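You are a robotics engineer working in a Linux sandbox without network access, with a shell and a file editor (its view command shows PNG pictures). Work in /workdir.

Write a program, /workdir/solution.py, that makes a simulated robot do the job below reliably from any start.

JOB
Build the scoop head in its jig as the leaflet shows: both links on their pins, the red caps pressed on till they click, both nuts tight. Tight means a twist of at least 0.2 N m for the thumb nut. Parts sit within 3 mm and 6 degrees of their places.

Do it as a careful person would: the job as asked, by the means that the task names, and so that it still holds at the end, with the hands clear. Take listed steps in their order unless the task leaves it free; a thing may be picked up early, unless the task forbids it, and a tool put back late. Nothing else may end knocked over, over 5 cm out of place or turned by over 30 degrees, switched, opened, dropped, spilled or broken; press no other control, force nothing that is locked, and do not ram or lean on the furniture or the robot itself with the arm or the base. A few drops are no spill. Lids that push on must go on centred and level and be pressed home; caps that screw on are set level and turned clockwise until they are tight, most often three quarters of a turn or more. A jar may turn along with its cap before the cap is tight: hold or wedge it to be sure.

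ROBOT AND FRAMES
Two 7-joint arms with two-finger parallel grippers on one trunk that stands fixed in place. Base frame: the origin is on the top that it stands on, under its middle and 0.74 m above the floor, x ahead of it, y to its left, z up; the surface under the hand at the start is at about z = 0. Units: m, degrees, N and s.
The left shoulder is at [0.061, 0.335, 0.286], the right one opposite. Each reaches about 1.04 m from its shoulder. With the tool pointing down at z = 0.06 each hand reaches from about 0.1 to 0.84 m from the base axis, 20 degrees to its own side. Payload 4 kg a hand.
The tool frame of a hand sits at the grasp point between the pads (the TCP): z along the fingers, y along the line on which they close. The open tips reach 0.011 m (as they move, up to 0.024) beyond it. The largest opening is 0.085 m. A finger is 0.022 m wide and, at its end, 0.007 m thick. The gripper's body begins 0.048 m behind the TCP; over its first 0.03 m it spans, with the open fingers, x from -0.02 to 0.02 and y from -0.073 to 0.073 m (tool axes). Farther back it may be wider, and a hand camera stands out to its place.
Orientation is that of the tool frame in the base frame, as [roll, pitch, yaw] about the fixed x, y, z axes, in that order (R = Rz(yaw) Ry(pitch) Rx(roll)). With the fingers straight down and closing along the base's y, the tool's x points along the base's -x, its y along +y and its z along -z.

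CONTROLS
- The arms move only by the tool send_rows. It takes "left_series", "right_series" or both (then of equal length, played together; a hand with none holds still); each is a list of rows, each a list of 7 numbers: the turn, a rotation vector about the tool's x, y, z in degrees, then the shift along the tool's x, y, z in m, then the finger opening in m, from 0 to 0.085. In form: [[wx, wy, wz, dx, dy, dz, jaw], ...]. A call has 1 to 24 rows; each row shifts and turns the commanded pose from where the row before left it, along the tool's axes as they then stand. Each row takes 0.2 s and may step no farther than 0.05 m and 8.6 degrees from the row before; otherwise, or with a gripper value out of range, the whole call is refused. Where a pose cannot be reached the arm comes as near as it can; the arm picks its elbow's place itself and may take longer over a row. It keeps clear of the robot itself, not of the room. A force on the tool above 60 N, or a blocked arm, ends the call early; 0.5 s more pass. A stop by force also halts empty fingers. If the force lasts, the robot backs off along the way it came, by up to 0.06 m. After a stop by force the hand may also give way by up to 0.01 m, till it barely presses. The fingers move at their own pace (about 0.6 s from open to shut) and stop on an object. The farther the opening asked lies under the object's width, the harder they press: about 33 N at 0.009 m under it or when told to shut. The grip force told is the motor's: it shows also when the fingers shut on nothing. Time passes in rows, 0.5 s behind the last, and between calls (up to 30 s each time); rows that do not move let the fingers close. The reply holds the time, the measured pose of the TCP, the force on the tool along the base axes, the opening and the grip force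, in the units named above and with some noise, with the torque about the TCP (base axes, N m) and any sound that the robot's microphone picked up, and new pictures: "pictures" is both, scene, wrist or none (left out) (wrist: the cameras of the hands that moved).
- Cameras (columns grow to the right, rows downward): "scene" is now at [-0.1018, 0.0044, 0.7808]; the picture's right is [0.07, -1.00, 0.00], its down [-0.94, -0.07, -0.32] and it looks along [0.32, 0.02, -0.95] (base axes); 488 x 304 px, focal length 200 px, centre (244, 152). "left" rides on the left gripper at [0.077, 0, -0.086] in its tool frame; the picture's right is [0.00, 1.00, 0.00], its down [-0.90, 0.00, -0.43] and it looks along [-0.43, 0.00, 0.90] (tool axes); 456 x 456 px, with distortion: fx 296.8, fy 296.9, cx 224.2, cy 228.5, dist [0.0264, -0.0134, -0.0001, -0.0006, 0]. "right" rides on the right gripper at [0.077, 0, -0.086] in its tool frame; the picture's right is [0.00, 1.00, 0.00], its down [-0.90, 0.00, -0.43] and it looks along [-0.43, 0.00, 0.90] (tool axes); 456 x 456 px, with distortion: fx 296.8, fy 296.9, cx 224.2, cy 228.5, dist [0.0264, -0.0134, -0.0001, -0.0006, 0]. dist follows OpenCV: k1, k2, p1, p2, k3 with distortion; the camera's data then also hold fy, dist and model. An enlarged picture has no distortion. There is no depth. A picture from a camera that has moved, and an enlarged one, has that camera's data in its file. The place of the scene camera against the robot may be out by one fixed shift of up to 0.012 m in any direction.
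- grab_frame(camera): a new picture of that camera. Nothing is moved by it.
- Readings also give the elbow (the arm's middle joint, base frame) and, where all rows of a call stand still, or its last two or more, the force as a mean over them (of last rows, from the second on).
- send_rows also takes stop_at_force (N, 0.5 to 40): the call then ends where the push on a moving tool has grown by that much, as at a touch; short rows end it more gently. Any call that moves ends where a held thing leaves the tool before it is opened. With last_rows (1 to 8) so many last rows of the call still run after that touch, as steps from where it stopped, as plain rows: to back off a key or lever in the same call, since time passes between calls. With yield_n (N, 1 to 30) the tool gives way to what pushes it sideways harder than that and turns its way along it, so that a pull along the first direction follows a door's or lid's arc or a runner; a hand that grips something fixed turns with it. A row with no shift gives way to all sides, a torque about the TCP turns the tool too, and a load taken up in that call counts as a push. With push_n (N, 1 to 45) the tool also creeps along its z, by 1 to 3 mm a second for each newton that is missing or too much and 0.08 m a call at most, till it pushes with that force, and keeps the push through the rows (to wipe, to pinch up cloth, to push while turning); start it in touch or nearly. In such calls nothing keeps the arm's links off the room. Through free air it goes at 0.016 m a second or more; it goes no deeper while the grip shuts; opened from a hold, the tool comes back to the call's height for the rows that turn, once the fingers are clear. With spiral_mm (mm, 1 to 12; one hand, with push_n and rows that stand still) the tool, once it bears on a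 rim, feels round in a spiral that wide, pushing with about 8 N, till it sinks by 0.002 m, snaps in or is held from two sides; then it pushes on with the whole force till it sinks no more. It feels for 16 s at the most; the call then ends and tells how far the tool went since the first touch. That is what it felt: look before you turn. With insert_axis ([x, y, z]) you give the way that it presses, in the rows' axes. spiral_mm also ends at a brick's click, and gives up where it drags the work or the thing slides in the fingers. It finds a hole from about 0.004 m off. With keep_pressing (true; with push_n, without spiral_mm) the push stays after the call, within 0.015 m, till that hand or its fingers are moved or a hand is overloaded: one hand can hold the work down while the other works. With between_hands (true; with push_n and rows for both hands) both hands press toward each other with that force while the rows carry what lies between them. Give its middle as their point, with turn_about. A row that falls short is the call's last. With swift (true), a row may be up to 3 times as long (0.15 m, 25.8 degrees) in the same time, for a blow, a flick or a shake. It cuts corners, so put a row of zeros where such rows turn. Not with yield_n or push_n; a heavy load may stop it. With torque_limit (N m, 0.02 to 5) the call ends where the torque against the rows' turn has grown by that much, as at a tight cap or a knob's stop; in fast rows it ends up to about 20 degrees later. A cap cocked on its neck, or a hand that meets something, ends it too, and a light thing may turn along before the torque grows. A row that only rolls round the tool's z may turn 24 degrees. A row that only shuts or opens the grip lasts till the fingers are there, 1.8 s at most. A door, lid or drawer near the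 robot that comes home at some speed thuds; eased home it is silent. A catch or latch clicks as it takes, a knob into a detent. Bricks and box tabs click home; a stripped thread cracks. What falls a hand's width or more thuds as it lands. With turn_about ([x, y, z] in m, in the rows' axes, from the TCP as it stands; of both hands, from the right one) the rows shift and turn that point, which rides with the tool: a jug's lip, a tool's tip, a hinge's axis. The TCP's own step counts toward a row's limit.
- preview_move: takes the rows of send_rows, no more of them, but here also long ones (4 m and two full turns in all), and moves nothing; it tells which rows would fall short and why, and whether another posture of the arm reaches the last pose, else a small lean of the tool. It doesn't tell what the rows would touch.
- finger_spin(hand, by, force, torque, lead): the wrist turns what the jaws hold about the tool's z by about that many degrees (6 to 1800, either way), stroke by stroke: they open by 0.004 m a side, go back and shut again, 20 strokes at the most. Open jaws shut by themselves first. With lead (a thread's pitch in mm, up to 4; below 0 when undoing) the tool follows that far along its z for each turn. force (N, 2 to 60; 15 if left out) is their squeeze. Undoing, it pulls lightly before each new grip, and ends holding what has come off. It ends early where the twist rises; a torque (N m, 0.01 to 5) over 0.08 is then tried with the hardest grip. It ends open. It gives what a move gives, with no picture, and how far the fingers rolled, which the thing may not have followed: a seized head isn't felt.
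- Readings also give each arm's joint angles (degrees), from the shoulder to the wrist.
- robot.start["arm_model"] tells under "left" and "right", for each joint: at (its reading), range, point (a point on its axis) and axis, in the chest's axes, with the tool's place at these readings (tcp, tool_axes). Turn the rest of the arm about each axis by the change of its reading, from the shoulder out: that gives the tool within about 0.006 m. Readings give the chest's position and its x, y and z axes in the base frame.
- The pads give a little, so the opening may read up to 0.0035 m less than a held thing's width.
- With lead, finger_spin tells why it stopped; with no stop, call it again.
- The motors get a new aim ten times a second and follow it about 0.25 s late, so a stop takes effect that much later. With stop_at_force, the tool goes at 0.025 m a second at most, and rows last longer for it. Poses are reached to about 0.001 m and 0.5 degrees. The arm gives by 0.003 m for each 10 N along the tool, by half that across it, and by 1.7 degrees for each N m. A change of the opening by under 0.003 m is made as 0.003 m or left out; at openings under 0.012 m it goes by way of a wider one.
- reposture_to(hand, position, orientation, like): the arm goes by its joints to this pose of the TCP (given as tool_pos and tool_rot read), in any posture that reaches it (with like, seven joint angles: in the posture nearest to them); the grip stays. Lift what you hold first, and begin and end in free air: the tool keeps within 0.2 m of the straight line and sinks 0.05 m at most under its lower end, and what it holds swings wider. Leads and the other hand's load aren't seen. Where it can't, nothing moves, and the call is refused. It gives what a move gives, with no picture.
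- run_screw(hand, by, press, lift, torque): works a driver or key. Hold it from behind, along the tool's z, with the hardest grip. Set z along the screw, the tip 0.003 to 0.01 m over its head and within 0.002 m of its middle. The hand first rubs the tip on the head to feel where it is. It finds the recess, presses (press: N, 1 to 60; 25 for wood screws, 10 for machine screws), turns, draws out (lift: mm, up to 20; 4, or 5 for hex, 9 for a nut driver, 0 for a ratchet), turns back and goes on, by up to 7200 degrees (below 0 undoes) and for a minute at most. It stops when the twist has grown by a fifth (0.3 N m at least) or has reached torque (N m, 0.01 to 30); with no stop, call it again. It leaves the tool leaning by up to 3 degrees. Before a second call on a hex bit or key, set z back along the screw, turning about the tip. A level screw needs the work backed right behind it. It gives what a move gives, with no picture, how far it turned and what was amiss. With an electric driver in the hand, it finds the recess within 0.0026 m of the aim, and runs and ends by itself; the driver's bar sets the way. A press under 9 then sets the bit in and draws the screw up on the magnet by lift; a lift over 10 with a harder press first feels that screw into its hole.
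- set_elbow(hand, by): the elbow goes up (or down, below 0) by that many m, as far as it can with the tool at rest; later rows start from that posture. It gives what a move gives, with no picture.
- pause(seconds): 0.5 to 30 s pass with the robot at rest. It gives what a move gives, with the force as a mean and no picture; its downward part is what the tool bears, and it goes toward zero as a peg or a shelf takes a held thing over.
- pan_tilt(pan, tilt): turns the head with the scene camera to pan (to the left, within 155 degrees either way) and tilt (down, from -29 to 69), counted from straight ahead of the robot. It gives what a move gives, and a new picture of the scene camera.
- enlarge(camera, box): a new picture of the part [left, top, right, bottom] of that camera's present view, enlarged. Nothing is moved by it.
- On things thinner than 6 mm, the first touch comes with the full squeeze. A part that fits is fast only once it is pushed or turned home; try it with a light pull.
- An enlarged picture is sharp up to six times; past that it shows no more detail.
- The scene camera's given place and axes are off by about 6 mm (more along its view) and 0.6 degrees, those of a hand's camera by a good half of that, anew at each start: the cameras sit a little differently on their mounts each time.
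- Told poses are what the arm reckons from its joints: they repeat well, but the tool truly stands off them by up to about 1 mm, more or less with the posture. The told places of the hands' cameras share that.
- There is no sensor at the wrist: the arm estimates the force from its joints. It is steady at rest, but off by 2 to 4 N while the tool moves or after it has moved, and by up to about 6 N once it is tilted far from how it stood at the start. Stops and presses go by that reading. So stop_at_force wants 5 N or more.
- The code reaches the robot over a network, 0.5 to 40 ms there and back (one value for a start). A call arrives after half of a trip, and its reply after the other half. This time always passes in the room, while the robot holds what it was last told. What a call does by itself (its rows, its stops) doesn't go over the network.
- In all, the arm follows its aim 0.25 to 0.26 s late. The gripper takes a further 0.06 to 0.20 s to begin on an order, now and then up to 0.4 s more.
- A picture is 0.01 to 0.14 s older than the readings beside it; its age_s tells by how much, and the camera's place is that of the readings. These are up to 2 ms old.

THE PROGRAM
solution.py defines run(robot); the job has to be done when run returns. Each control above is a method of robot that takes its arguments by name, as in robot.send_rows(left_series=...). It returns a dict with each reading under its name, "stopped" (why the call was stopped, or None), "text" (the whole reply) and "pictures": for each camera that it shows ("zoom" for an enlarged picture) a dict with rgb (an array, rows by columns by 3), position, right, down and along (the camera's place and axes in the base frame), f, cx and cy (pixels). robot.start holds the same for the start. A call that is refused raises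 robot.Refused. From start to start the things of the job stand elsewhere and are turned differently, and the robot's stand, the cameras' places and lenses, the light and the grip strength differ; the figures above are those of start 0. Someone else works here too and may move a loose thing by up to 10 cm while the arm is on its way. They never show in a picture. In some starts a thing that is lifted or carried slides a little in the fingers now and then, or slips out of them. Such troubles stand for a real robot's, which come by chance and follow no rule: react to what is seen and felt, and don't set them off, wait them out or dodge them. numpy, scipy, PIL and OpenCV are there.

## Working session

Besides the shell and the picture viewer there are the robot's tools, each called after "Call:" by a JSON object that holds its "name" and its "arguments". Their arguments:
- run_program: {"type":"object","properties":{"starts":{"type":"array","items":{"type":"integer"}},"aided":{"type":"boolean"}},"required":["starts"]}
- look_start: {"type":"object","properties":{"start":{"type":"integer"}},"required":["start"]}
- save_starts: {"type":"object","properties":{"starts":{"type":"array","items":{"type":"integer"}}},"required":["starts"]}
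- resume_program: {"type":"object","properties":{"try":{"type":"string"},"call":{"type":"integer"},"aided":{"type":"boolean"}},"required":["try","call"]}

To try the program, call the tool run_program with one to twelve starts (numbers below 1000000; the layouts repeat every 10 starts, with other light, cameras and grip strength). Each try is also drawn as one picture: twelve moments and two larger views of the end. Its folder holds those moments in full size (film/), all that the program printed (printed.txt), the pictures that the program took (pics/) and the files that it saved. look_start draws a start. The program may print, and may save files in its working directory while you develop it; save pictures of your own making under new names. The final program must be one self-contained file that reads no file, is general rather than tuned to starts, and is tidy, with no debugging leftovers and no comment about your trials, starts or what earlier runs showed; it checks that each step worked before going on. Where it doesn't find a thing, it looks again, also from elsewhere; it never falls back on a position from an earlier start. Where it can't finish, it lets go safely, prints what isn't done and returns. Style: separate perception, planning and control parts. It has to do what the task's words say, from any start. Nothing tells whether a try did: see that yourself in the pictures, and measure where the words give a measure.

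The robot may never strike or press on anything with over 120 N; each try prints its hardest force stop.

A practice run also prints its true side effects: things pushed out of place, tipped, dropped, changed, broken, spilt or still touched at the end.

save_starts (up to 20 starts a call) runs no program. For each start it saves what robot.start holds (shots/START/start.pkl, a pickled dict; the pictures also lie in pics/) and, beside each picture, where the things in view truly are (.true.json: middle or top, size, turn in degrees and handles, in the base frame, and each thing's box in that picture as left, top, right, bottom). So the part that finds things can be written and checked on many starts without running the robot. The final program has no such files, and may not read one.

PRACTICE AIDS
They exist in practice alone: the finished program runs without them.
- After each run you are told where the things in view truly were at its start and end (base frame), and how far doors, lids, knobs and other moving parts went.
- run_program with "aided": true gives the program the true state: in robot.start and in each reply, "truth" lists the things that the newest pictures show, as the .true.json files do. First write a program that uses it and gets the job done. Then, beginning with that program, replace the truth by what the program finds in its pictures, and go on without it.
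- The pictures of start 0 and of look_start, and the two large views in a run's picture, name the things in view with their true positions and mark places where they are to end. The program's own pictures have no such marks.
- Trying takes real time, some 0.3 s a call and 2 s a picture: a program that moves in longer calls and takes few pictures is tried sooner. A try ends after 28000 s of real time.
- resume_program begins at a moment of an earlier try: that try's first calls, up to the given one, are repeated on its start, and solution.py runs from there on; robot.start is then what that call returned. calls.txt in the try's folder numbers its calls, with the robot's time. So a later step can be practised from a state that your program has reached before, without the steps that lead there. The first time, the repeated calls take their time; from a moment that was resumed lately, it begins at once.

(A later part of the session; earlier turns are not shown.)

```bash
cd /workdir; sed -n 300,600p src/70_job.py
```

```text
        hand.via([beside, hover], 20)
        try:
            self.close_on(hand, plan, views)
        except Trouble:
            hand.via([hover, beside], 6)
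            raise
        self.scene.misses.clear()
        hand.line(raised(hand.tool, 8), 4)
        hand.via(way_up(self.room(hand), hand.tool, hand.outline) or [], 15)
        hand.rise()
        hand.check_load()

    def hand_over(self, giver, plan):
        """Passes the held part to the other hand in the air, which can then put it down the right way up."""
        taker, shape = self.rig.other(giver), plan.part.shape
        self.go_over(giver, plan.delivery)
        self.look_at_load(giver)
        grasp, taker.opening = giver.load.pose @ plan.onward.pose, plan.onward.width + HANDOVER_PLAY
        route = self.route(taker, grasp @ STAND_OFF)
        if route is None:
            raise Trouble(f"the hands found no way to pass the {shape.name}")
        taker.fly(route, self.room(taker))
        giver.check_load()
        try:
            if taker.line(grasp, 10, stop_at_force=10)["stopped"]:
                raise Trouble(f"the fingers met something at the {shape.name}")
            taker.take(shape, plan.onward, grasp)
            giver.release(HANDOVER_PLAY)
        finally:
            idle = giver if taker.held else taker
            idle.line(idle.tool @ STAND_OFF, 10)
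        self.lay_aside(taker)
        if taker.held:
            raise Trouble(f"no place was found for the {shape.name}")

    def put_down(self, hand, pose):
        """Sets the held part on the table, after a look whether the place is still free."""
        held = hand.held
        self.go_over(hand, pose @ inv(held.pose))
        view = hand.picture()
        self.look_at_load(hand)
        view.blank_out(hand.load, 4)
        self.scene.update(view)
        goal = pose @ inv(held.pose)
        if self.room(hand).low_clearance(goal, hand.outline) < 3:
            raise Trouble(f"the place for the {held.shape.name} is taken")
        hand.line(raised(goal, 25), 20)
        if hand.lower(17, 8):
            raise Trouble(f"the {held.shape.name} met something on its way down")
        hand.lower(11, 6, 1.5)
        self.scene.loose.append(Thing(held.shape, pose, lean_of(pose) > 1 or held.shape in self.scene.astray))
        hand.release(8)
        hand.rise(gently=16)

    def lay_aside(self, hand):
        """Puts the held part down at some free place."""
        room, load = self.room(hand, as_if_alone=True), hand.load
        goals = (goal for place in free_poses(self.scene, load, load.centre)
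                 for ease, goal in placings(room, load.shape, place, hand.hold, 8, 4)[:1] if ease > 5)
        for goal in itertools.islice(goals, 0, 40, 8):
            with suppress(Trouble):
                self.put_down(hand, goal)
            if not hand.held:
                return
            hand.rise()

    def fetch(self, shape, seat):
        """Gets a part of this kind into a hand that can seat it. Returns the hand and its plan.

        A part that has fallen on the jig is taken first, and what lies on top of a part is moved before it.
        """
        scene = self.scene
        for _ in range(8):
            self.search(shape)
            parts = [part for part in scene.of_kind(shape) if not scene.riders(part)]
            parts, goal = (parts, seat) if parts else (scene.riders(scene.of_kind(shape)[0])[:1], None)
            hand, plan = self.choose([[part for part in parts if scene.on_jig(part) == fallen]
                                      for fallen in (True, False)], goal)
            self.calibrate(hand)
            part, views = self.look_at_part(hand, plan)
            if scene.riders(part):
                continue
            taker, plan = self.choose([[part]], goal, hand)
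            if taker is hand:
                self.pick(hand, plan, views)
                if plan.direct:
                    return hand, plan
                if plan.onward:
                    self.hand_over(hand, plan)
                else:
                    self.put_down(hand, plan.goal)
        raise Trouble(f"the {shape.name} could not be brought to the jig")


class Job(Worker):
    """The steps of the leaflet."""

    def __init__(self, robot):
        super().__init__(robot)
        self.last_hold = None       # the hand that put the last part in, and where it let go

    # ---- getting a part over its pins ----

    def landing(self, step, spin=0.0):
        """The pose in the jig that a part is lowered to; a round part may be turned as is handy."""
        return shift(*step.short) @ step.seat(self.scene.fitted) @ turn(2, 0 if step.shape.symmetry else spin)

    def aim(self, hand, step, spin):
        """Looks at the jig and the held part. Returns the tool's pose with the part lowered."""
        scene, held = self.scene, hand.held
        landing = self.landing(step, spin)
        aside = shift(y=14 * np.sign(landing[1, 3]) * (step.shape is LINK))
        self.go_over(hand, scene.jig.pose @ landing @ aside @ inv(held.pose))
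        wide = hand.picture()
        close, shown = self.look_at_load(hand)
        if not shown or abs(to_step(hand.hold.pose @ held.pose)[3:]).max() > 10:
            raise Trouble(f"the {held.shape.name} lies askew in the fingers")
        if not scene.measure_jig([wide, close], hand.load.solids):
            hand.calibrated = False
            raise Trouble("the jig is not where it was")
        if step.shape in (LINK, CAP):
            scene.measure_linkage([wide, close], hand.load.solids)
        return scene.jig.pose @ self.landing(step, spin) @ inv(held.pose)

    def slide_on(self, hand, step, goal):
        """Lowers the part over its pins, feeling for them where it catches. Returns whether it is down."""
        def height():
            return hand.tool[2, 3] - goal[2, 3]

        hand.lower(height() + 3 * step.rests, 8, 3)
        for way in np.diff(FEELING_PATH, axis=0, prepend=0):
            before = height()
            if before < 2:
                break
            hand.feel(self.scene.jig.pose[:3, :2] @ way, 6)
            if 2 < height() < before - 1.5:
                hand.lower(height() + 3 * step.rests, 12, 3)
        hand.check_load()
        return height() < 2

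    def insert(self, hand, step, spin):
        for _ in range(3):
            goal = self.aim(hand, step, spin)
            hand.line(lifted(goal, hand.outline), 20)
            hand.align(raised(goal, step.entry - self.landing(step)[2, 3] + 3))
            if self.slide_on(hand, step, goal):
                return
            hand.rise(gently=6)
        raise Trouble(f"the {step.name} did not go on")

    # ---- bringing it home ----

    def press(self, hand, step, force):
        """Pushes on a part with the fingertips, one on each side of any pin. Returns its height above its seat."""
        opening = 0.0 if step.shape in (CAP, LINK) else 9.0
        hand.set_opening(opening)
        top = (self.scene.jig.pose @ step.seat(self.scene.fitted))[2, 3] + step.shape.grip.top + tip_reach(opening)
        hand.lower(hand.tool[2, 3] - top + 1 + force / 4, force, 3)
        return hand.tool[2, 3] - top

    def let_go(self, hand, step):
        hand.release(6)

    def push_forward(self, hand, step):
        """Moves the slider along its slots until it stops against the bushes."""
        jig = self.scene.jig.pose
        hand.line(raised(hand.tool, 1))
        hand.line(jig @ shift(9) @ inv(jig) @ hand.tool, 1.5, stop_at_force=7)
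        hand.release(6)

    def press_down(self, hand, step):
        """Lets go of a jaw that leaves the fingers no room, and pushes it the rest of the way."""
        hand.release(3)
        hand.line(raised(hand.tool, step.shape.grip.depth + 4), 5)
        self.press(hand, step, 10)

    def snap_on(self, hand, step):
        """Presses a cap until it is heard to click."""
        for _ in range(3):
            if not self.rig.heard_click():
                hand.lower(5, 12, 1.5)
        hand.release(6)

    def screw_down(self, hand, step):
        """Turns a nut down its stud until it is tight."""
        hand.line(raised(hand.tool, 1))
        if not any(hand.spin(TIGHTENING) >= TIGHT for _ in range(8)):
            raise GiveUp(f"the {step.name} did not get tight")

    def put_in(self, hand, step, spin):
        self.rig.sounds.clear()
        self.insert(hand, step, spin)
        self.last_hold = hand, hand.tool.copy()
        step.finish(self, hand, step)
        self.scene.fitted[step.name] = Thing(step.shape, step.seat(self.scene.fitted))
        hand.rise(gently=16)

    # ---- checking it ----

    def seen_in_place(self, hand, step):
        scene = self.scene
        seat, attitude = step.seat(scene.fitted), hand.tool
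        for side in (0, 50, -50):
            with suppress(Trouble):
                view = self.look(hand, Thing(step.shape, scene.jig.pose @ seat), turn(2, side) @ attitude, 170)
                scene.measure_jig([view])
                scene.measure_linkage([view])
                fit = scene.measure_fitted([view], step.name, firmness(1, 1, 1, 0.3, 0.3, 1))
                if fit.support > 0.55 and apart(fit.pose, seat) < 2.5 and abs(fit.pose[2, 3] - seat[2, 3]) < 2:
                    return True
        return False

    def check(self, step):
        """Makes sure by sight, or else by a push, that a part is home. If it is not, it counts as loose again."""
        scene, (hand, pose) = self.scene, self.last_hold
        if (step.shape is not CAP or self.rig.heard_click()) and self.seen_in_place(hand, step):
            return
        self.go_over(hand, pose)
        height = self.press(hand, step, 30 if step.shape is CAP else 12)
        hand.rise(gently=8)
        if abs(height) > 2:
            part = scene.fitted.pop(step.name)
            stray = Thing(part.shape, raised(scene.jig.pose @ part.pose, max(height, 0)))
            scene.lose(stray)
            scene.loose.append(stray)
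            raise Trouble(f"the {step.name} is not in its place")

    # ---- the whole job ----

    def do(self, step):
        self.search(JIG)
        if any(hand.held for hand in self.rig.hands):
            raise Trouble("a hand is not free")
        if step.name not in self.scene.fitted:
            hand, plan = self.fetch(step.shape, self.landing(step))
            self.put_in(hand, step, yaw_of(inv(self.scene.jig.pose) @ plan.goal))
        self.check(step)

    def recover(self):
        """Brings the hands up into free air, with nothing in them."""
        for hand in self.rig.hands:
            with suppress(Trouble):
                hand.rise(gently=8 * (lowest(hand.tool, hand.outline) < SAFE_LEVEL - 5))
                if hand.held:
                    self.lay_aside(hand)

    def stand_back(self):
        """Takes both arms away from the middle of the table, so that neither is in the other's way."""
        for hand in self.rig.hands:
            with suppress(Trouble):
                self.make_way(hand, beads((100, 0, 300), (600, 0, 300), 120))

    def persist(self, step):
        """Tries a step until it has worked."""
        for attempt in range(10):
            try:
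                self.margin = WIDE_MARGIN if attempt < 4 else NARROW_MARGIN
                return self.do(step)
            except Trouble as trouble:
                print(f"{step.name}: {trouble}")
                self.recover()
                if attempt % 3 == 2:
                    self.stand_back()
        raise GiveUp(f"the {step.name} could not be put in")

    def run(self):
        steps = leaflet_steps()
        try:
            while steps:
                self.persist(steps[0])
                steps.pop(0)
            print("The scoop head is built.")
        except Exception as reason:
            print(f"Stopped: {reason}. Not done: {', '.join(step.name for step in steps)}.")
            self.recover()
        for hand in self.rig.hands:
            with suppress(Trouble):
                hand.rise(180)


def run(robot):
    Job(robot).run()
```

```bash
cd /workdir; sed -n 1,400p src/30_perception.py
```

```text
# =============================================================================
# Perception
# =============================================================================

TABLE_TINT = np.array([0.71, 0.87, 1.0], np.float32)


def table_colour(rgb):
    """The colour of the blue table top, which serves as the camera's white balance."""
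    pixels = rgb[::4, ::4].reshape(-1, 3).astype(np.float32) + 1
    pixels = pixels[pixels[:, 2] > 0.6 * np.median(pixels[:, 2])]
    blueness = np.log(pixels[:, 2] / pixels[:, 0])
    return np.median(pixels[abs(blueness - np.percentile(blueness, 93)) < 0.1], axis=0)


def colour_flags(rgb, table):
    """For each pixel, the colours that it may be, as bits."""
    image = cv2.GaussianBlur(rgb.astype(np.float32), (0, 0), 0.7) * (TABLE_TINT / table)
    r, g, b = cv2.split(image + np.float32(0.01))
    most, least = np.maximum(np.maximum(r, g), b), np.minimum(np.minimum(r, g), b)
    bluish = (b > 1.19 * r) & (b < 1.85 * r) & (b > 1.03 * g) & (g > 1.05 * r)

    def spread(values):
        small = cv2.resize(values.astype(np.float32), (32, 32), interpolation=cv2.INTER_AREA)
        return cv2.resize(cv2.GaussianBlur(small, (0, 0), 2), rgb.shape[1::-1])

    sample = bluish & (b > 0.4)
    level = most * (spread(sample) + 0.02) / (spread(sample * b) + 0.02)
    warmth, hue = (r - b) / r, (g - b) / np.maximum(r - b, 1e-3)
    neutral = most - least < 0.17 * most + 0.01
    blue, green = bluish & (level > 0.42), (g > 1.2 * np.maximum(r, b)) & (level > 0.15)
    lit = level > 0.13
    tests = {
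        BLUE: blue, NOT_BLUE: ~blue, GREEN: green,
        NEUTRAL: neutral, PALE: neutral & (level > 0.75), WHITE: neutral & (level > 1.1),
        DARK: (level < 0.42) & (most - least < 0.13) | neutral & (level < 0.66),
        RED: lit & (g < 0.6 * r) & (warmth > 0.4) & (hue < 0.17),
        ORANGE: lit & (warmth > 0.5) & (hue >= 0.17) & (hue < 0.47),
        YELLOW: lit & (hue < 1.2) & (warmth > 0.36) & (hue > np.maximum(0.5, 0.86 - 0.45 * warmth)),
        WOOD: (level > 0.3) & (warmth > 0.22) & (warmth < 0.68) & (hue > 0.4) & (hue < 0.72),
    }
    flags = np.zeros(rgb.shape[:2], np.uint16)
    for flag, test in tests.items():
        flags |= test * np.uint16(flag)
    return flags


def without_lines(mask, width):
    """The mask, less all that is thinner than this many pixels."""
    brush = cv2.getStructuringElement(cv2.MORPH_ELLIPSE, (int(width) | 1,) * 2)
    return cv2.morphologyEx(mask.astype(np.uint8), cv2.MORPH_OPEN, brush)


class View:
    """A picture without distortion, the camera's pose and the robot's parts in front of it."""

    def __init__(self, rgb, pose, focal, centre, table, robot_balls):
        self.rgb, self.pose, self.focal, self.centre = rgb, pose, focal, np.asarray(centre, float)
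        self.table, self.size = table, np.array(rgb.shape[1::-1])
        self.robot_balls = robot_balls[carry(inv(pose), robot_balls[:, :3])[:, 2] > 0]
        self.robot_balls = self.robot_balls[np.linalg.norm(self.robot_balls[:, :3] - self.eye, axis=1)
                                            > self.robot_balls[:, 3] + 1]

    @property
    def eye(self):
        return self.pose[:3, 3]

    def project(self, points):
        seen = (points - self.eye) @ self.pose[:3, :3]
        return self.centre + self.focal * seen[..., :2] / np.maximum(seen[..., 2:], 1.0)

    def ground(self, pixels, z=0.0):
        """Where the rays through these pixels meet the level z."""
        rays = at_height((np.atleast_2d(pixels) - self.centre) / self.focal, 1) @ self.pose[:3, :3].T
        return self.eye + rays * (z - self.eye[2]) / np.minimum(rays[:, 2:], -1e-3)

    def scale(self, point):
        """Pixels for each millimetre at that point."""
        return self.focal / max(1.0, (point - self.eye) @ self.pose[:3, 2])

    def contains(self, pixels, border=0):
        return ((pixels >= border) & (pixels <= self.size - 1 - border)).all(-1)

    @cached_property
    def flags(self):
        return self.colours.copy()

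    @cached_property
    def colours(self):
        flags = colour_flags(self.rgb, self.table)
        ring = circle(0, 0, 1, 10)
        for *middle, radius in self.robot_balls:
            ray = middle - self.eye
            distance = np.linalg.norm(ray)
            if ray @ self.pose[:3, 2] > max(1.2 * radius, 0.3 * distance):
                across = np.linalg.svd(ray[None])[2][1:]
                self._block(flags, middle + ring @ across * radius / math.sqrt(1 - (radius / distance) ** 2))
        return flags

    def _block(self, flags, points):
        pixels = np.clip(self.project(points), -2e4, 2e4)
        cv2.fillConvexPoly(flags, cv2.convexHull(np.round(pixels).astype(np.int32)), BLOCKED)

    def blank_out(self, thing, margin):
        """Leaves a known thing out of the search for others."""
        outward = np.sign(thing.shape.corners - thing.shape.centre)
        points = carry(thing.pose, thing.shape.corners + margin * outward)
        points = points[(points - self.eye) @ self.pose[:3, 2] > 5]
        if len(points) > 2:
            self._block(self.flags, points)

    def flags_at(self, points, flags=None):
        pixels = self.project(points)
        u, v = np.moveaxis(np.clip(np.round(pixels), 0, self.size - 1).astype(int), -1, 0)
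        return np.where(self.contains(pixels), (self.flags if flags is None else flags)[v, u], BLOCKED)

    def blobs(self, paint, z, thinnest=0.0):
        """The middle, at height z, and the area of each patch of a colour."""
        mask = without_lines(self.flags & paint > 0, thinnest * self.scale(self.ground(self.size / 2)[0]))
        _, _, stats, middles = cv2.connectedComponentsWithStats(mask)
        big = np.flatnonzero(stats[1:, cv2.CC_STAT_AREA] >= 10) + 1
        return [(point, area / self.scale(point) ** 2) for point, area
                in zip(self.ground(middles[big], z), stats[big, cv2.CC_STAT_AREA])]


# ---- finding things by their colours ----------------------------------------

def colour_scores(view, shape, poses):
    """How well the shape's colours agree with the picture at each pose, from 0 to 1."""
    points = shape.marks @ poses[:, :3, :3].transpose(0, 2, 1) + poses[:, None, :3, 3]
    flags = view.flags_at(points)
    return np.where(flags == BLOCKED, 0.5, flags & shape.mark_paints > 0).mean(1)


def search_colours(view, shape, anchor, span, rest=np.eye(4)):
    """The pose, resting like `rest` with the anchor near that point, whose colours agree best."""
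    offset = carry(rest, shape.anchor)[:2]
    upright = lean_of(rest) < 1
    period = shape.symmetry if upright else 360
    step, turn_step = shape.grain, min(20.0, math.degrees(1.5 * shape.grain / shape.radius))

    def best_of(middle, reach, step, yaws):
        ticks = np.arange(-round(reach / step), round(reach / step) + 1) * step
        places = middle + np.array(list(itertools.product(ticks, ticks)))
        found = []
        for yaw in yaws:
            poses = np.tile(turn(2, yaw) @ shift(*-offset) @ rest, (len(places), 1, 1))
            poses[:, :2, 3] += places
            scores = colour_scores(view, shape, poses)
            place = places[scores >= scores.max() - 1e-9].mean(0)
            found.append((scores.max(), yaw, place))
        return max(found, key=lambda item: item[0])

    _, yaw, place = best_of(anchor[:2], span, step, np.arange(0, period or 1, turn_step))
    guesses = [yaw, yaw + 180] if period == 360 else [yaw]
    nudges = np.array([0, -1, 1, -2, 2, -3, 3] if period else [0]) * turn_step / 3
    _, yaw, place = max((best_of(place, step * 4 / 3, step / 3, guess + nudges) for guess in guesses),
                        key=lambda item: item[0])
    return flat(*place, 0, yaw) @ shift(*-offset) @ rest


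def colour_match(view, thing):
    """The share of a thing that is in view, and how surely that share shows it."""
    shape = thing.shape
    flags = view.flags_at(carry(thing.pose, shape.marks))
    seen = flags != BLOCKED
    if not seen.any():
        return 0.0, 0.0
    inside = (flags & shape.mark_paints > 0)[seen].mean()
    hull = cv2.convexHull(carry(thing.pose, shape.corners)[:, :2].astype(np.float32))[:, 0]
    outward = hull - hull.mean(0)
    outward *= (3 + shape.grain) / np.hypot(*outward.T)[:, None]
    around = at_height(hull + outward, thing.centre[2])
    around = np.r_[around, (around + np.roll(around, 1, 0)) / 2]
    flags = view.flags_at(around[~thing.solids.grown(2).hide(view.eye, around)])
    spill = (flags & CLUES[shape][0] > 0).mean() if len(flags) else 0.0
    return float(seen.mean()), float(inside - max(0.0, spill - 0.25))


# ---- measuring things by their edges ----------------------------------------

@dataclass
class Fit:
    pose: np.ndarray
    information: np.ndarray     # what the pictures alone tell of a step in the thing's frame
    support: float              # the share of the expected edges that were found
    shown: float = 0.0          # the share of the edges that nothing hides


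def firmness(*spreads):
    """The information matrix of a pose known to within these shifts and turns."""
    return np.diag(1.0 / np.square(spreads))


def seek_edges(view, pixels, normals, reach):
    """For each pixel the offset along its normal of the likeliest edge, and its contrast."""
    step = max(0.5, reach / 10)
    ticks = np.arange(-round(reach / step) - 2, round(reach / step) + 3) * step
    low = np.clip(pixels.min(0) - 2 * reach - 6, 0, view.size - 2).astype(int)
    high = np.clip(pixels.max(0) + 2 * reach + 6, 0, view.size).astype(int)
    image = np.sqrt(view.rgb[low[1]:high[1], low[0]:high[0]].astype(np.float32) + 8) * 16
    image = cv2.GaussianBlur(image, (0, 0), max(0.7, 0.9 * step))
    tangents = normals[:, ::-1] * (-1, 1)
    profiles = 0
    for aside in (-3 * step, 0, 3 * step):
        spots = ((pixels - low + aside * tangents)[:, None] + ticks[:, None] * normals[:, None]).astype(np.float32)
        profiles += cv2.remap(image, spots, None, cv2.INTER_CUBIC, borderMode=cv2.BORDER_REPLICATE) / 3
    slopes = np.linalg.norm(profiles[:, 2:] - profiles[:, :-2], axis=2)
    before, here, after = slopes[:, :-2], slopes[:, 1:-1], slopes[:, 2:]
    merit = ((here >= before) & (here > after)) * here * np.exp(-0.5 * (ticks[2:-2] / (0.6 * reach)) ** 2)
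    best = np.arange(len(pixels)), merit.argmax(1)
    bend = np.minimum(before[best] - 2 * here[best] + after[best], -1e-6)
    offsets = ticks[2:-2][best[1]] + step * np.clip(0.5 * (before[best] - after[best]) / bend, -1, 1)
    return offsets, here[best] * (merit[best] > 0)


def match_edges(view, shape, pose, reach, others):
    """Pairs the shape's visible edge samples with edges of the picture; None if too few are visible."""
    eye = carry(inv(pose), view.eye)
    edges = shape.edges_from(eye)
    edges = edges[~shape.solids.grown(-0.15).hide(eye, edges[:, :3])]
    points = carry(pose, edges[:, :3])
    pixels = view.project(points)
    scale = view.scale(carry(pose, shape.centre))
    along = (view.project(points + 0.1 * edges[:, 3:6] @ pose[:3, :3].T) - pixels) / 0.1
    length = np.hypot(*along.T)
    keep = view.contains(pixels, 4) & (length > 0.2 * scale)
    keep[keep] = ~(others.hide(view.eye, points[keep]) | balls_hide(view.robot_balls, view.eye, points[keep]))
    if keep.sum() < 6:
        return None
    normals = along[keep][:, ::-1] * (-1, 1) / length[keep, None]
    window = max(1.5, reach * scale)
    offsets, contrast = seek_edges(view, pixels[keep], normals, window)
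    weights = edges[keep, 6] * np.minimum(length[keep] / scale, 1)
    trust = np.clip((contrast - 2) / 8, 0, 1)
    return dict(view=view, points=edges[keep, :3], normals=normals, weights=weights, trust=trust, scale=scale,
                targets=pixels[keep] + offsets[:, None] * normals, window=window,
                shown=keep.sum() / (length > 0.2 * scale).sum())


def edge_errors(match, pose):
    """The pixel errors of matched edges, and how they change with a step in the thing's frame."""
    view, normals = match["view"], match["normals"]
    relative = inv(view.pose) @ pose
    seen = carry(relative, match["points"])
    flat_seen = seen[:, :2] / seen[:, 2:]
    errors = ((view.centre + view.focal * flat_seen - match["targets"]) * normals).sum(1)
    pull = (np.c_[normals, -(normals * flat_seen).sum(1)] * view.focal / seen[:, 2:]) @ relative[:3, :3]
    return errors, np.c_[pull, np.radians(np.cross(match["points"], pull))]


def fit_edges(views, shape, guess, prior, reach, others=Solids()):
    """Refines a pose on the edges in some pictures. The guess may be off by `reach`."""
    pose, information, support = guess, np.zeros((6, 6)), 0.0
    others = others.grown(0.3)
    for window in (reach, reach / 2, max(reach / 4, 0.6), 0.6):
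        matches = [match for view in views if (match := match_edges(view, shape, pose, window, others))]
        if not matches:
            return Fit(guess, np.zeros((6, 6)), 0.0)
        for _ in range(4):
            information, gradient, found, expected = np.zeros((6, 6)), np.zeros(6), 0.0, 0.0
            for match in matches:
                errors, slopes = edge_errors(match, pose)
                noise = math.hypot(0.4, shape.roughness * match["scale"])
                agreement = match["trust"] / (1 + (errors / max(noise, match["window"] / 4)) ** 2)
                weights = match["weights"] * agreement / noise ** 2 * min(1.0, 30 / match["weights"].sum())
                information += slopes.T @ (slopes * weights[:, None])
                gradient += slopes.T @ (errors * weights)
                found += match["weights"] @ ((abs(errors) < 2 * noise) & (match["trust"] > 0.15))
                expected += match["weights"].sum()
            pose = pose @ from_step(-np.linalg.solve(information + prior,
                                                     gradient + prior @ to_step(inv(guess) @ pose)))
            support = found / expected
    return Fit(pose, information, support, sum(match["shown"] for match in matches) / len(views))


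# ---- finding how a thing lies from its outline ------------------------------

def lookalikes(shape, things):
    """The things that have the shape's colour."""
    return [thing for thing in things if thing.shape.patch_paints[0] == shape.patch_paints[0]]


def outline_planes(view, shape, paint, middle, known):
    """The planes through the eye that touch the patch of a colour round a point, facing outward."""
    count, ray = 48, middle - view.eye
    spacing = (1.2 * shape.radius + 20) / count
    ticks = np.arange(-count, count + 1) * spacing
    across = np.linalg.svd(ray[None])[2][1:]
    rays = ray + np.stack(np.meshgrid(ticks, ticks, indexing="ij"), -1) @ across
    flags = view.flags_at(view.eye + rays, view.colours)
    shown, unknown = flags & paint > 0, flags == BLOCKED
    unknown[shown] = solids_of(lookalikes(shape, known)).grown(1).hide(view.eye, view.eye + 1.6 * rays[shown])
    mask = cv2.morphologyEx((shown & ~unknown).astype(np.uint8), cv2.MORPH_CLOSE, np.ones((3, 3)))
    size = round(0.26 * shape.sizes[0] / spacing)
    mask = without_lines(mask, size)
    labels = cv2.connectedComponents(mask)[1]
    nearness = np.exp(-(ticks[:, None] ** 2 + ticks ** 2) / shape.radius ** 2)
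    sizes = np.bincount(labels.ravel(), (nearness * mask).ravel())
    cells = np.argwhere((sizes > 0.2 * sizes.max())[labels])
    if len(cells) < 20:
        return np.empty((0, 4))
    ways = circle(0, 0, 1, 20)
    ends = tuple(cells[(cells @ ways.T).argmax(0)].T)
    cut = cv2.dilate(np.pad(unknown[1:-1, 1:-1], 1, constant_values=True).astype(np.uint8), np.ones((size + 4,) * 2))
    outward = ways @ across
    normals = outward - ray * ((outward * rays[ends]).sum(1) / (ray @ ray))[:, None]
    normals /= np.linalg.norm(normals, axis=1)[:, None]
    return np.c_[normals, -normals @ view.eye][cut[ends] == 0]


def fit_between(planes, shape, rotations, middle):
    """For each rotation, the pose that fits best between the planes and the table, and by how much it misses."""
    def reach(normals, corners):
        return ((normals @ rotations).astype(np.float32) @ (corners - shape.centre).T.astype(np.float32)).max(2)

    down = np.array([(0, 0, -1.0)] * 3)
    normals = np.r_[planes[:, :3], down]
    gaps = -np.c_[planes @ (*middle, 1) + reach(planes[:, :3], shape.painted_corners),
                  reach(down, shape.corners) - middle[2]]
    weights, slack = np.ones_like(gaps), 0.03 * shape.radius + 0.5
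    for _ in range(4):
        stiffness = np.einsum("nj,ja,jb->nab", weights, normals, normals, optimize=True) + 0.02 * np.eye(3)
        steps = np.linalg.solve(stiffness, ((weights * gaps) @ normals)[..., None])[..., 0]
        errors = (gaps - steps @ normals.T) / slack
        weights = 1 / (1 + errors ** 2)
        weights[errors[:, -1] < 0, -3:] = 5
    poses = np.tile(np.eye(4), (len(rotations), 1, 1))
    poses[:, :3, :3], poses[:, :3, 3] = rotations, middle + steps - rotations @ shape.centre
    return poses, np.log1p(errors[:, :-2] ** 2).mean(1)


def outline_guesses(views, shape, paint, middle, known):
    """Unlike poses in which the shape has about the outline that the views show round a point."""
    def best_of(rotations, count, nudges):
        misses = fit_between(planes, shape, rotations, middle)[1]
        for _ in range(count):
            best = rotations[misses.argmin()]
            misses[(rotations * best).sum(1)[:, 0 if shape.symmetry else 2:].min(1) > 0.92] = np.inf
            for size in (5, 2):
                nearby = Rotation.from_rotvec(size * nudges, degrees=True).as_matrix() @ best
                poses, errors = fit_between(planes, shape, nearby, middle)
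                best = nearby[errors.argmin()]
            yield poses[errors.argmin()]

    planes = np.concatenate([outline_planes(view, shape, paint, middle, known) for view in views])
    if len(planes) < 6:
        return
    angles = itertools.product(range(0, 360, 15), range(0, 91 if shape.reversible else 181, 15),
                               range(0, shape.symmetry or 1, 15))
    nudges = np.array(list(itertools.product((0, -1, 1), repeat=3)))
    yield from best_of(Rotation.from_euler("ZYZ", list(angles), degrees=True).as_matrix(), 16, nudges)
    for rest in shape.rests:
        yield from best_of(np.array([turn(2, yaw)[:3, :3] @ rest for yaw in range(0, 360, 10)]), 2, nudges[:3])


def colours_show(view, thing, others):
    """Whether a thing's colours, however it lies, show where it is not hidden."""
    points = carry(thing.pose, thing.shape.marks)
    flags = view.flags_at(points, view.colours)
    flags = flags[(flags != BLOCKED) & ~others.hide(view.eye, points)]
    return len(flags) > 0.3 * len(points) and (flags & np.bitwise_or.reduce(thing.shape.patch_paints) > 0).mean() > 0.55


def is_gone(view, thing):
    """Whether a picture shows the bare table where a thing was, and round about."""
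    points = carry(thing.pose, thing.shape.marks)[:, None] + at_height(np.r_[circle(0, 0, 7, 6), [(0, 0)]], 0)
    return (view.flags_at(points, view.colours) & BLUE > 0).mean() > 0.93


def fit_fallen(views, shape, middle, known, guesses=()):
    """Fits a part that may lie in any way at about that point.

    The support is less for a pose that is sunk into things or hidden by them.
    """
    def discounted(fit):
        corners = carry(fit.pose, shape.corners)
        sunk = -min(corners[:, 2].min(), others.distance(corners).min())
        return replace(fit, support=fit.support * min(1.0, fit.shown / 0.55) - 0.04 * max(0.0, sunk - 1))

    def best(count, poses, reach):
        poses = [pose @ shape.half_turns[0] if shape.reversible and lean_of(pose) > 90 else pose for pose in poses]
        fits = [discounted(fit_edges(views, shape.fallen, pose, prior, reach, others)) for pose in poses]
        return sorted(fits, key=lambda fit: -fit.support)[:count]

    def view_by_view(pose):
        """Judges a pose by each view alone, since the views may disagree by a little."""
        fits = [fit_edges([view], shape.fallen, pose, firmness(*[0.5] * 6), 1.2, others) for view in views]
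        support = np.average([fit.support for fit in fits], weights=[fit.shown + 0.01 for fit in fits])
        return discounted(Fit(pose, fits[0].information, support, np.mean([fit.shown for fit in fits])))

    others = solids_of(known).grown(-1)
    prior, wide = firmness(3, 3, 3, 8, 8, 8 if shape.symmetry else 0.1), 2 + shape.radius / 15
    fits = best(6, [pose for paint in shape.patch_paints
                    for pose in outline_guesses(views, shape, paint, middle, known)], wide) + best(2, guesses, wide)
    fits += best(3, [fit.pose @ half for fit in fits[:2] + fits[6:] for half in shape.half_turns], wide)
    return max((view_by_view(fit.pose) for fit in best(5, [fit.pose for fit in fits], 1.5)),
               key=lambda fit: fit.support, default=Fit(shift(*middle), np.zeros((6, 6)), 0.0))
```

```bash
cd /workdir; sed -n 400,770p src/30_perception.py
```

```text
# ---- the table and what stands on it ----------------------------------------

@dataclass
class Table:
    pose: np.ndarray
    half: np.ndarray

    def inset(self, points):
        """How far inside the edge of the top the points are."""
        return (self.half - abs(carry(inv(self.pose), points)[..., :2])).min(-1)

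    def grid(self, spacing):
        xs, ys = (np.arange(spacing / 2 - half, half, spacing) for half in self.half)
        return carry(self.pose, at_height(np.array(list(itertools.product(xs, ys))), 0))


def find_table(view):
    mask = cv2.morphologyEx((view.flags & BLUE > 0).astype(np.uint8), cv2.MORPH_OPEN, np.ones((9, 9)))
    outlines = cv2.findContours(mask, cv2.RETR_EXTERNAL, cv2.CHAIN_APPROX_SIMPLE)[0]
    largest = max(map(cv2.contourArea, outlines))
    pixels = np.concatenate([line[:, 0] for line in outlines if cv2.contourArea(line) > 0.04 * largest])
    hull = cv2.approxPolyDP(cv2.convexHull(pixels), 4, True)[:, 0]
    corners = view.ground(hull)[:, :2]
    sides = np.roll(corners, -1, 0) - corners
    weights = (sides ** 2).sum(1) * view.contains((hull + np.roll(hull, -1, 0)) / 2, 10)
    angles = np.degrees(np.arctan2(sides[:, 1], sides[:, 0]))
    offsets = wrap(4 * (angles - angles[:, None])) / 4
    votes = weights * (abs(offsets) < 3)
    best = votes.sum(1).argmax()
    axes = turn(2, angles[best] + np.average(offsets[best], weights=votes[best]))
    low, high = (pick(corners @ axes[:2, :2], axis=0) for pick in (np.min, np.max))
    return Table(axes @ shift(*(low + high) / 2), (high - low) / 2)


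def find_leaflet(view, table):
    places = table.grid(20)
    places = places[table.inset(places) > 70]
    best_score, best = 0.0, None
    for yaw in range(0, 360, 4):
        poses = np.tile(turn(2, yaw), (len(places), 1, 1))
        poses[:, :3, 3] = places
        feet = places[:, None] + carry(poses[0], LEAFLET.corners * (1, 1, 0)) - places[0]
        facing = (view.eye - places) @ poses[0, :3, 1] < 0
        poses = poses[(table.inset(feet).min(1) > -40) & facing]
        if len(poses):
            scores = colour_scores(view, LEAFLET, poses)
            if scores.max() > best_score:
                best_score, best = scores.max(), poses[scores.argmax()]
    if best_score < 0.7:
        return None
    return Thing(LEAFLET, fit_edges([view], LEAFLET, best, firmness(20, 20, 3, 0.3, 0.3, 4), 20).pose)


# The colour that gives each kind of thing away, and the range of its patch's area.
CLUES = {JIG: (WOOD, 1500, 30000), BOARD: (WOOD, 4000, 30000), COVER: (GREEN, 1200, 12000),
         JAWS[1]: (YELLOW, 200, 1100), JAWS[-1]: (YELLOW, 200, 1100), SLIDER: (PALE, 700, 7000),
         LINK: (ORANGE, 120, 2200), CAP: (RED, 50, 500), BUSH: (YELLOW, 25, 400), NUT: (DARK, 250, 1500)}


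def either_way(shape, pose):
    """The cover's outline does not tell which way round it lies."""
    return [pose, pose @ shape.half_turns[2]] if shape is COVER else [pose]


def best_fit(views, shape, guesses, prior, reach, others=Solids()):
    return max((fit_edges(views, shape, guess, prior, reach, others) for guess in guesses),
               key=lambda fit: fit.support)


def resting_level(view, shape, point):
    """How high a part lies, going by the colours round it: the table, a board or the cover."""
    flags = view.flags_at(point + at_height(circle(0, 0, min(shape.radius + 4, 24), 24), 0))
    if (flags & (WOOD | GREEN) > 0).sum() <= 0.6 * (flags & BLUE > 0).sum():
        return 0.0
    return 15.0 if shape is LINK else 8.0


def identify(view, shape, point, rest):
    """The thing that lies like `rest` where the picture shows that point, and how sure that is; or None."""
    point = view.ground(view.project(point), carry(rest, shape.anchor)[2])[0]
    pose = search_colours(view, shape, point, 0.4 * shape.radius, rest)
    share, sureness = colour_match(view, Thing(shape, pose))
    if share < 0.3 or sureness < 0.6:
        return None
    prior = firmness(5, 5, 1.5, 0.5, 0.5, 3 if shape.symmetry else 0.1)
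    fit = best_fit([view], shape, either_way(shape, pose), prior, shape.grain)
    share, sureness = colour_match(view, Thing(shape, fit.pose))
    least_share, least_support = (0.45, 0.56) if shape in (NUT, SLIDER) else (0.3, 0.35)
    if share < least_share or sureness < 0.7 or fit.support < least_support:
        return None
    return Thing(shape, fit.pose), sureness + fit.support + 0.2 * share


def find_things(view, shapes, table):
    """The things of these kinds that a picture shows, with how sure each is."""
    found = []
    for shape in shapes:
        paint, least, most = CLUES[shape]
        for point, area in view.blobs(paint, shape.anchor[2]):
            if least < area < most and table.inset(point) > -20:
                level = 0.0 if shape in (JIG, BOARD, COVER) else resting_level(view, shape, point)
                finding = identify(view, shape, point, shift(z=level))
                if not finding and not shape.symmetry:
                    finding = identify(view, shape, point, raised(tipped(shape, turn(1, 90)), level))
                found += [finding] if finding else []
    kept = []
    for thing, sureness in sorted(found, key=lambda item: -item[1] - item[0].shape.radius / 400):
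        if not any(overlap(thing, other) for other, _ in kept):
            kept.append((thing, sureness))
    return kept


def alike(a, b):
    """Whether two findings are the same thing."""
    return a.shape is b.shape and math.dist(a.centre, b.centre) < 14 + a.shape.radius / 2


def overlap(a, b):
    """Whether two findings claim the same place. Small parts may lie on flat ones."""
    small, large = sorted((a, b), key=lambda thing: thing.shape.radius)
    if large.shape in (BOARD, COVER) and small.shape is not large.shape:
        return False
    return large.solids.distance([small.centre])[0] < 3


class Scene:
    """What is known of the table: the loose things on it and the parts already in the jig."""

    def __init__(self, view):
        self.table = find_table(view)
        self.leaflet = find_leaflet(view, self.table)
        self.jig = None
        self.loose = []
        self.decoys = []        # what looked like a part from afar, but is none
        self.fitted = {}        # by step, with poses in the jig's frame
        self.astray = set()     # the kinds of which a part may lie anywhere and in any way
        self.misses = []        # the grasps that were tried in vain since a part was last taken
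        self.cells = self.table.grid(20)
        self.seen, self.bare = np.zeros((2, len(self.cells)), bool)

    def assembly(self):
        if self.jig is None:
            return []
        return [self.jig] + [Thing(part.shape, self.jig.pose @ part.pose) for part in self.fitted.values()]

    def backdrop(self):
        return [self.leaflet] if self.leaflet else []

    def of_kind(self, shape):
        return [thing for thing in self.loose if thing.shape is shape]

    def lacking(self, shape):
        """How many parts of this kind are not in the jig yet."""
        return PARTS_LIST[shape] - sum(part.shape is shape for part in self.fitted.values())

    def knows(self, shape):
        """Whether the search for this kind is over; if a part went astray, all have to be accounted for."""
        if shape in self.astray:
            return sum(part.sure for part in self.of_kind(shape)) >= self.lacking(shape)
        return bool(self.jig if shape is JIG else self.of_kind(shape))

    def lose(self, part):
        """Notes that a part has fallen from there."""
        self.astray.add(part.shape)
        self.seen &= np.hypot(*(self.cells - part.centre)[:, :2].T) > 350

    def spots(self):
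        """For each cell, a point just above whatever is known to stand there."""
        solids, spots = solids_of(self.assembly() + self.loose), self.cells + (0, 0, 8)
        for _ in range(12):
            spots[solids.distance(spots) < 4, 2] += 8
        return spots

    def nearest(self, shape, point, within):
        near = [thing for thing in self.of_kind(shape) if math.dist(thing.centre, point) < within]
        return min(near, key=lambda thing: math.dist(thing.centre, point), default=None)

    def correct(self, offset):
        """Shifts all that is known, once it is clear how far off the head camera is."""
        for thing in filter(None, [self.table, self.leaflet, *self.loose, *self.decoys]):
            thing.pose = shift(*offset) @ thing.pose
        self.cells += offset

    def riders(self, part):
        """The loose parts that lie on this one."""
        return [thing for thing in self.loose if part.shape.symmetry and not thing.shape.symmetry
                and part.solids.distance([(*thing.centre[:2], part.centre[2])])[0] < 4]

    def on_jig(self, part):
        return self.jig.solids.distance([(*part.centre[:2], 5)])[0] < 0

    def update(self, view):
        """Replaces what was known of the part of the table that the picture shows."""
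        for thing in self.backdrop():
            view.blank_out(thing, 10)
        if self.jig is None:
            self.jig = next((jig for jig, _ in find_things(view, [JIG], self.table)), None)
        kept = [thing for thing in self.loose if thing.sure and not is_gone(view, thing)]
        for thing in self.assembly() + kept:
            view.blank_out(thing, 3)
        wanted = [BOARD, *filter(self.lacking, PARTS_LIST)]
        found = [thing for thing, _ in find_things(view, wanted, self.table)
                 if not any(alike(thing, other) for other in self.decoys + kept)
                 and not any(overlap(thing, other) for other in kept)]
        screens = solids_of(thing for thing in found if thing.shape.height > 20).grown(-1)

        def still_believed(old):
            if old.sure or old.shape not in wanted or any(alike(new, old) or overlap(new, old) for new in found):
                return old in kept
            points = np.r_[carry(old.pose, old.shape.marks), old.centre + at_height(circle(0, 0, 22, 12), 0)]
            return ((view.flags_at(points) == BLOCKED) | screens.hide(view.eye, points)).mean() > 0.05

        self.loose = [thing for thing in self.loose if still_believed(thing)] + found
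        flags = view.flags_at(self.cells[:, None] + at_height(np.r_[circle(0, 0, 9, 8), [(0, 0)]], 0))
        shown = (flags != BLOCKED).all(1) & ~screens.hide(view.eye, self.cells)
        self.bare[shown] = (flags[shown] & BLUE > 0).all(1)
        self.seen |= shown & (view.flags_at(self.cells[:, None] + at_height(circle(0, 0, 22, 6), 10)) != BLOCKED).all(1)

    def surroundings(self, part):
        """What is known to stand about a part."""
        return self.assembly() + [thing for thing in self.loose if thing is not part and thing.shape is not BOARD
                                  and not alike(thing, part) and (thing.sure or not overlap(thing, part))]

    def no_smaller(self, shape):
        """The loose things of other kinds that are large enough to be mistaken for this one."""
        return [thing for thing in self.loose if thing.shape is not shape and thing.shape.radius > shape.radius - 1]

    def suspects(self, view, shape):
        """What may be a fallen part of this kind, on the table or on the jig; the likeliest first."""
        known = self.assembly() + [thing for thing in self.loose if thing.sure or thing in self.no_smaller(shape)]
        view.flags = view.colours.copy()
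        for thing in lookalikes(shape, known) + self.backdrop():
            view.blank_out(thing, 1.5)
        (thickness, width, length), ground, found = shape.sizes, solids_of(known), []
        for paint in shape.patch_paints[:2]:
            for point, area in view.blobs(paint, thickness / 2, thickness / 4):
                ray = np.linspace(view.ground(view.project(point), SAFE_LEVEL)[0], point, 50)
                point = ray[np.argmax(np.r_[ground.distance(ray[1:] - (0, 0, 2)) < 0, True])]
                if (0.2 * thickness < area / length < 1.8 * width and self.table.inset(point) > 0
                        and not any(alike(Thing(shape, shift(*point - shape.centre)), other)
                                    for other in self.decoys + [thing for _, thing in found])):
                    fit = fit_fallen([view], shape, point, known)
                    found.append((fit.support, Thing(shape, fit.pose)))
        return [thing for support, thing in sorted(found, key=lambda item: -item[0]) if support > 0.55]

    def sight_jig(self, view, guesses):
        """Fits the jig in a picture from a camera that may sit some way off its place."""
        guesses = guesses + [search_colours(view, JIG, carry(self.jig.pose, JIG.anchor), 40)]
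        guesses += [self.jig.pose @ shift(x) for x in (0, -12, 12)]
        return best_fit([view], JIG, guesses, firmness(8, 8, 8, 1, 1, 3), 8, solids_of(self.assembly()[1:]))

    def measure_loose(self, views, part, least):
        """Refits a loose part in some close views. Returns whether that share of its edges shows."""
        fit = fit_loose(views, part, solids_of(self.surroundings(part)).grown(-1))
        if fit.support > least:
            part.pose = fit.pose
            self.loose = [thing for thing in self.loose if thing is not part] + [part]
        return fit.support > least

    def measure_fallen(self, views, part, guess):
        """Refits what may be a part, however it lies. Returns how well it fits; 0 if it is something else."""
        known = self.surroundings(part)
        fit, others = fit_fallen(views, part.shape, part.centre, known, [part.pose, guess]), solids_of(known).grown(-1)
        part.pose = fit.pose
        rivals = [thing for thing in self.no_smaller(part.shape) if overlap(thing, part)]
        if any(fit_loose(views, rival, Solids()).support > max(0.8, fit.support - 0.1) for rival in rivals):
            return 0.0
        return fit.support * (1 if any(colours_show(view, part, others) for view in views) else 0.6)

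    def settled(self, part):
        """Whether this finding has been examined already."""
        return (any(alike(part, decoy) for decoy in self.decoys)
                or any(thing.sure and math.dist(thing.centre, part.centre) < 0.8 * thing.shape.radius
                       for thing in self.of_kind(part.shape)))

    def confirm(self, part):
        part.sure = True
        if lean_of(part.pose) < (2 if part.shape.symmetry else 8):
            part.pose = flat(*part.centre, yaw_of(part.pose)) @ shift(*-part.shape.centre)
        self.loose = [thing for thing in self.loose if not overlap(thing, part)
                      and thing is not part and (thing.sure or not alike(thing, part))] + [part]

    def dismiss(self, part):
        self.loose = [thing for thing in self.loose if thing is not part]
        self.decoys.append(part)

    def measure_jig(self, views, others=Solids()):
        """Refits the jig. Returns whether it was found about where it was."""
        others += solids_of(self.assembly()[1:] + [thing for thing in self.loose if thing.shape.height > 30])
        fit = fit_edges(views, JIG, self.jig.pose, firmness(1.5, 1.5, 0.35, 0.05, 0.05, 0.3), 2.5, others)
        if fit.support > 0.4:
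            self.jig.pose = fit.pose
        return fit.support > 0.4

    def measure_fitted(self, views, name, prior, others=Solids()):
        """Fits a part in the jig; the result is in the jig's frame."""
        part = self.fitted[name]
        others += solids_of([self.jig] + [Thing(other.shape, self.jig.pose @ other.pose)
                                          for other in self.fitted.values() if other is not part]).grown(-0.5)
        fit = fit_edges(views, part.shape, self.jig.pose @ part.pose, prior, 3, others)
        return replace(fit, pose=inv(self.jig.pose) @ fit.pose)

    def measure_linkage(self, views, others=Solids()):
        """Refits the parts that can still move in the jig: the jaws turn and the slider slides."""
        for name, part in self.fitted.items():
            if part.shape is SLIDER or part.shape in JAWS.values():
                slide, play, swing = (2, 0.3, 0.3) if part.shape is SLIDER else (0.1, 0.1, 1.5)
                fit = self.measure_fitted(views, name, firmness(slide, play, 0.1, 0.03, 0.03, swing), others)
                if fit.support > 0.5:
                    part.pose = fit.pose


def fit_loose(views, part, others):
    """Fits a part that lies as it is known to, or else flat on the table or on something low."""
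    shape, view = part.shape, views[0]
    spin = 3 if shape.symmetry else 0.1
    if part.sure:
        tilt, axes = 2 if part.toppled else 0.1, block_diag(part.pose[:3, :3], np.eye(3))
        return fit_edges(views, shape.fallen, part.pose, axes.T @ firmness(2, 2, 0.8, tilt, tilt, spin) @ axes, 3, others)

    def in_line(pose):
        """The pose, moved until the first view shows it where it shows the part."""
        centre = carry(pose, shape.centre)
        return shift(*view.ground(view.project(part.centre), centre[2])[0] - centre) @ pose

    guesses = [in_line(pose) for level in (0, 8, 15)[:2 + (shape is LINK)]
               for pose in either_way(shape, flat(z=level, yaw=yaw_of(part.pose)))]
    return best_fit(views, shape, guesses, firmness(3, 3, 0.8, 0.05, 0.05, spin), 3, others)


def fit_held(view, held, tool):
    """Fits a part in the fingers; they fix it along their closing line, but it may have slid between them."""
    shape = held.shape if lean_of(held.pose) > 110 else held.shape.fallen
    swing = 3 if held.shape in JAWS.values() else 0.5 if shape.symmetry else 0.1
    axes = block_diag(held.pose[:3, :3], held.pose[:3, :3])
    fit = fit_edges([view], shape, tool @ held.pose, axes.T @ firmness(1.5, 0.5, 0.8, 0.3, 0.7, swing) @ axes, 2)
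    if fit.support > 0.75:
        return fit
    slides = itertools.product((-5, 0, 5), (-3, 0, 4), (-8, 0, 8))
    guesses = [tool @ shift(x, 0, z + 20) @ turn(1, tilt) @ shift(z=-20) @ held.pose for x, z, tilt in slides]
    slid = best_fit([view], shape, guesses, axes.T @ firmness(3, 0.5, 2, 0.3, 4, 2 * swing) @ axes, 3)
    return slid if slid.support > fit.support + 0.12 else fit


def calibrate(mount, sightings):
    """Finds how the camera sits on the hand, and where the jig is; None if the sightings disagree.

    Each sighting is the tool's pose and a fit of the jig that was made with the old mount.
    """
    def errors(x):
        jig = jig_pose @ from_step(x[6:])
        steps = [x[:6] / (3, 3, 3, 0.4, 0.4, 0.4), [jig[2, 3] / 0.5, jig[2, 0] / 0.002, jig[2, 1] / 0.002]]
        steps += [whiten @ to_step(inv(jig) @ tool @ mount @ from_step(x[:6]) @ seen) for tool, seen, whiten in terms]
        return np.concatenate(steps)

    jig_pose = sightings[0][1].pose
    wobble = np.linalg.inv(firmness(0.2, 0.2, 0.2, 0.05, 0.05, 0.05))
    terms = [(tool, inv(tool @ mount) @ fit.pose,
              np.linalg.cholesky(np.linalg.inv(np.linalg.inv(fit.information) + wobble)).T)
             for tool, fit in sightings]
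    x = least_squares(errors, np.zeros(12), loss="soft_l1", f_scale=2.0).x
    mount, jig_pose = mount @ from_step(x[:6]), jig_pose @ from_step(x[6:])
    misses = [np.linalg.norm((inv(jig_pose) @ tool @ mount @ seen)[:3, 3]) for tool, seen, _ in terms]
    return (mount, jig_pose) if np.median(misses) < 1.5 else None
```

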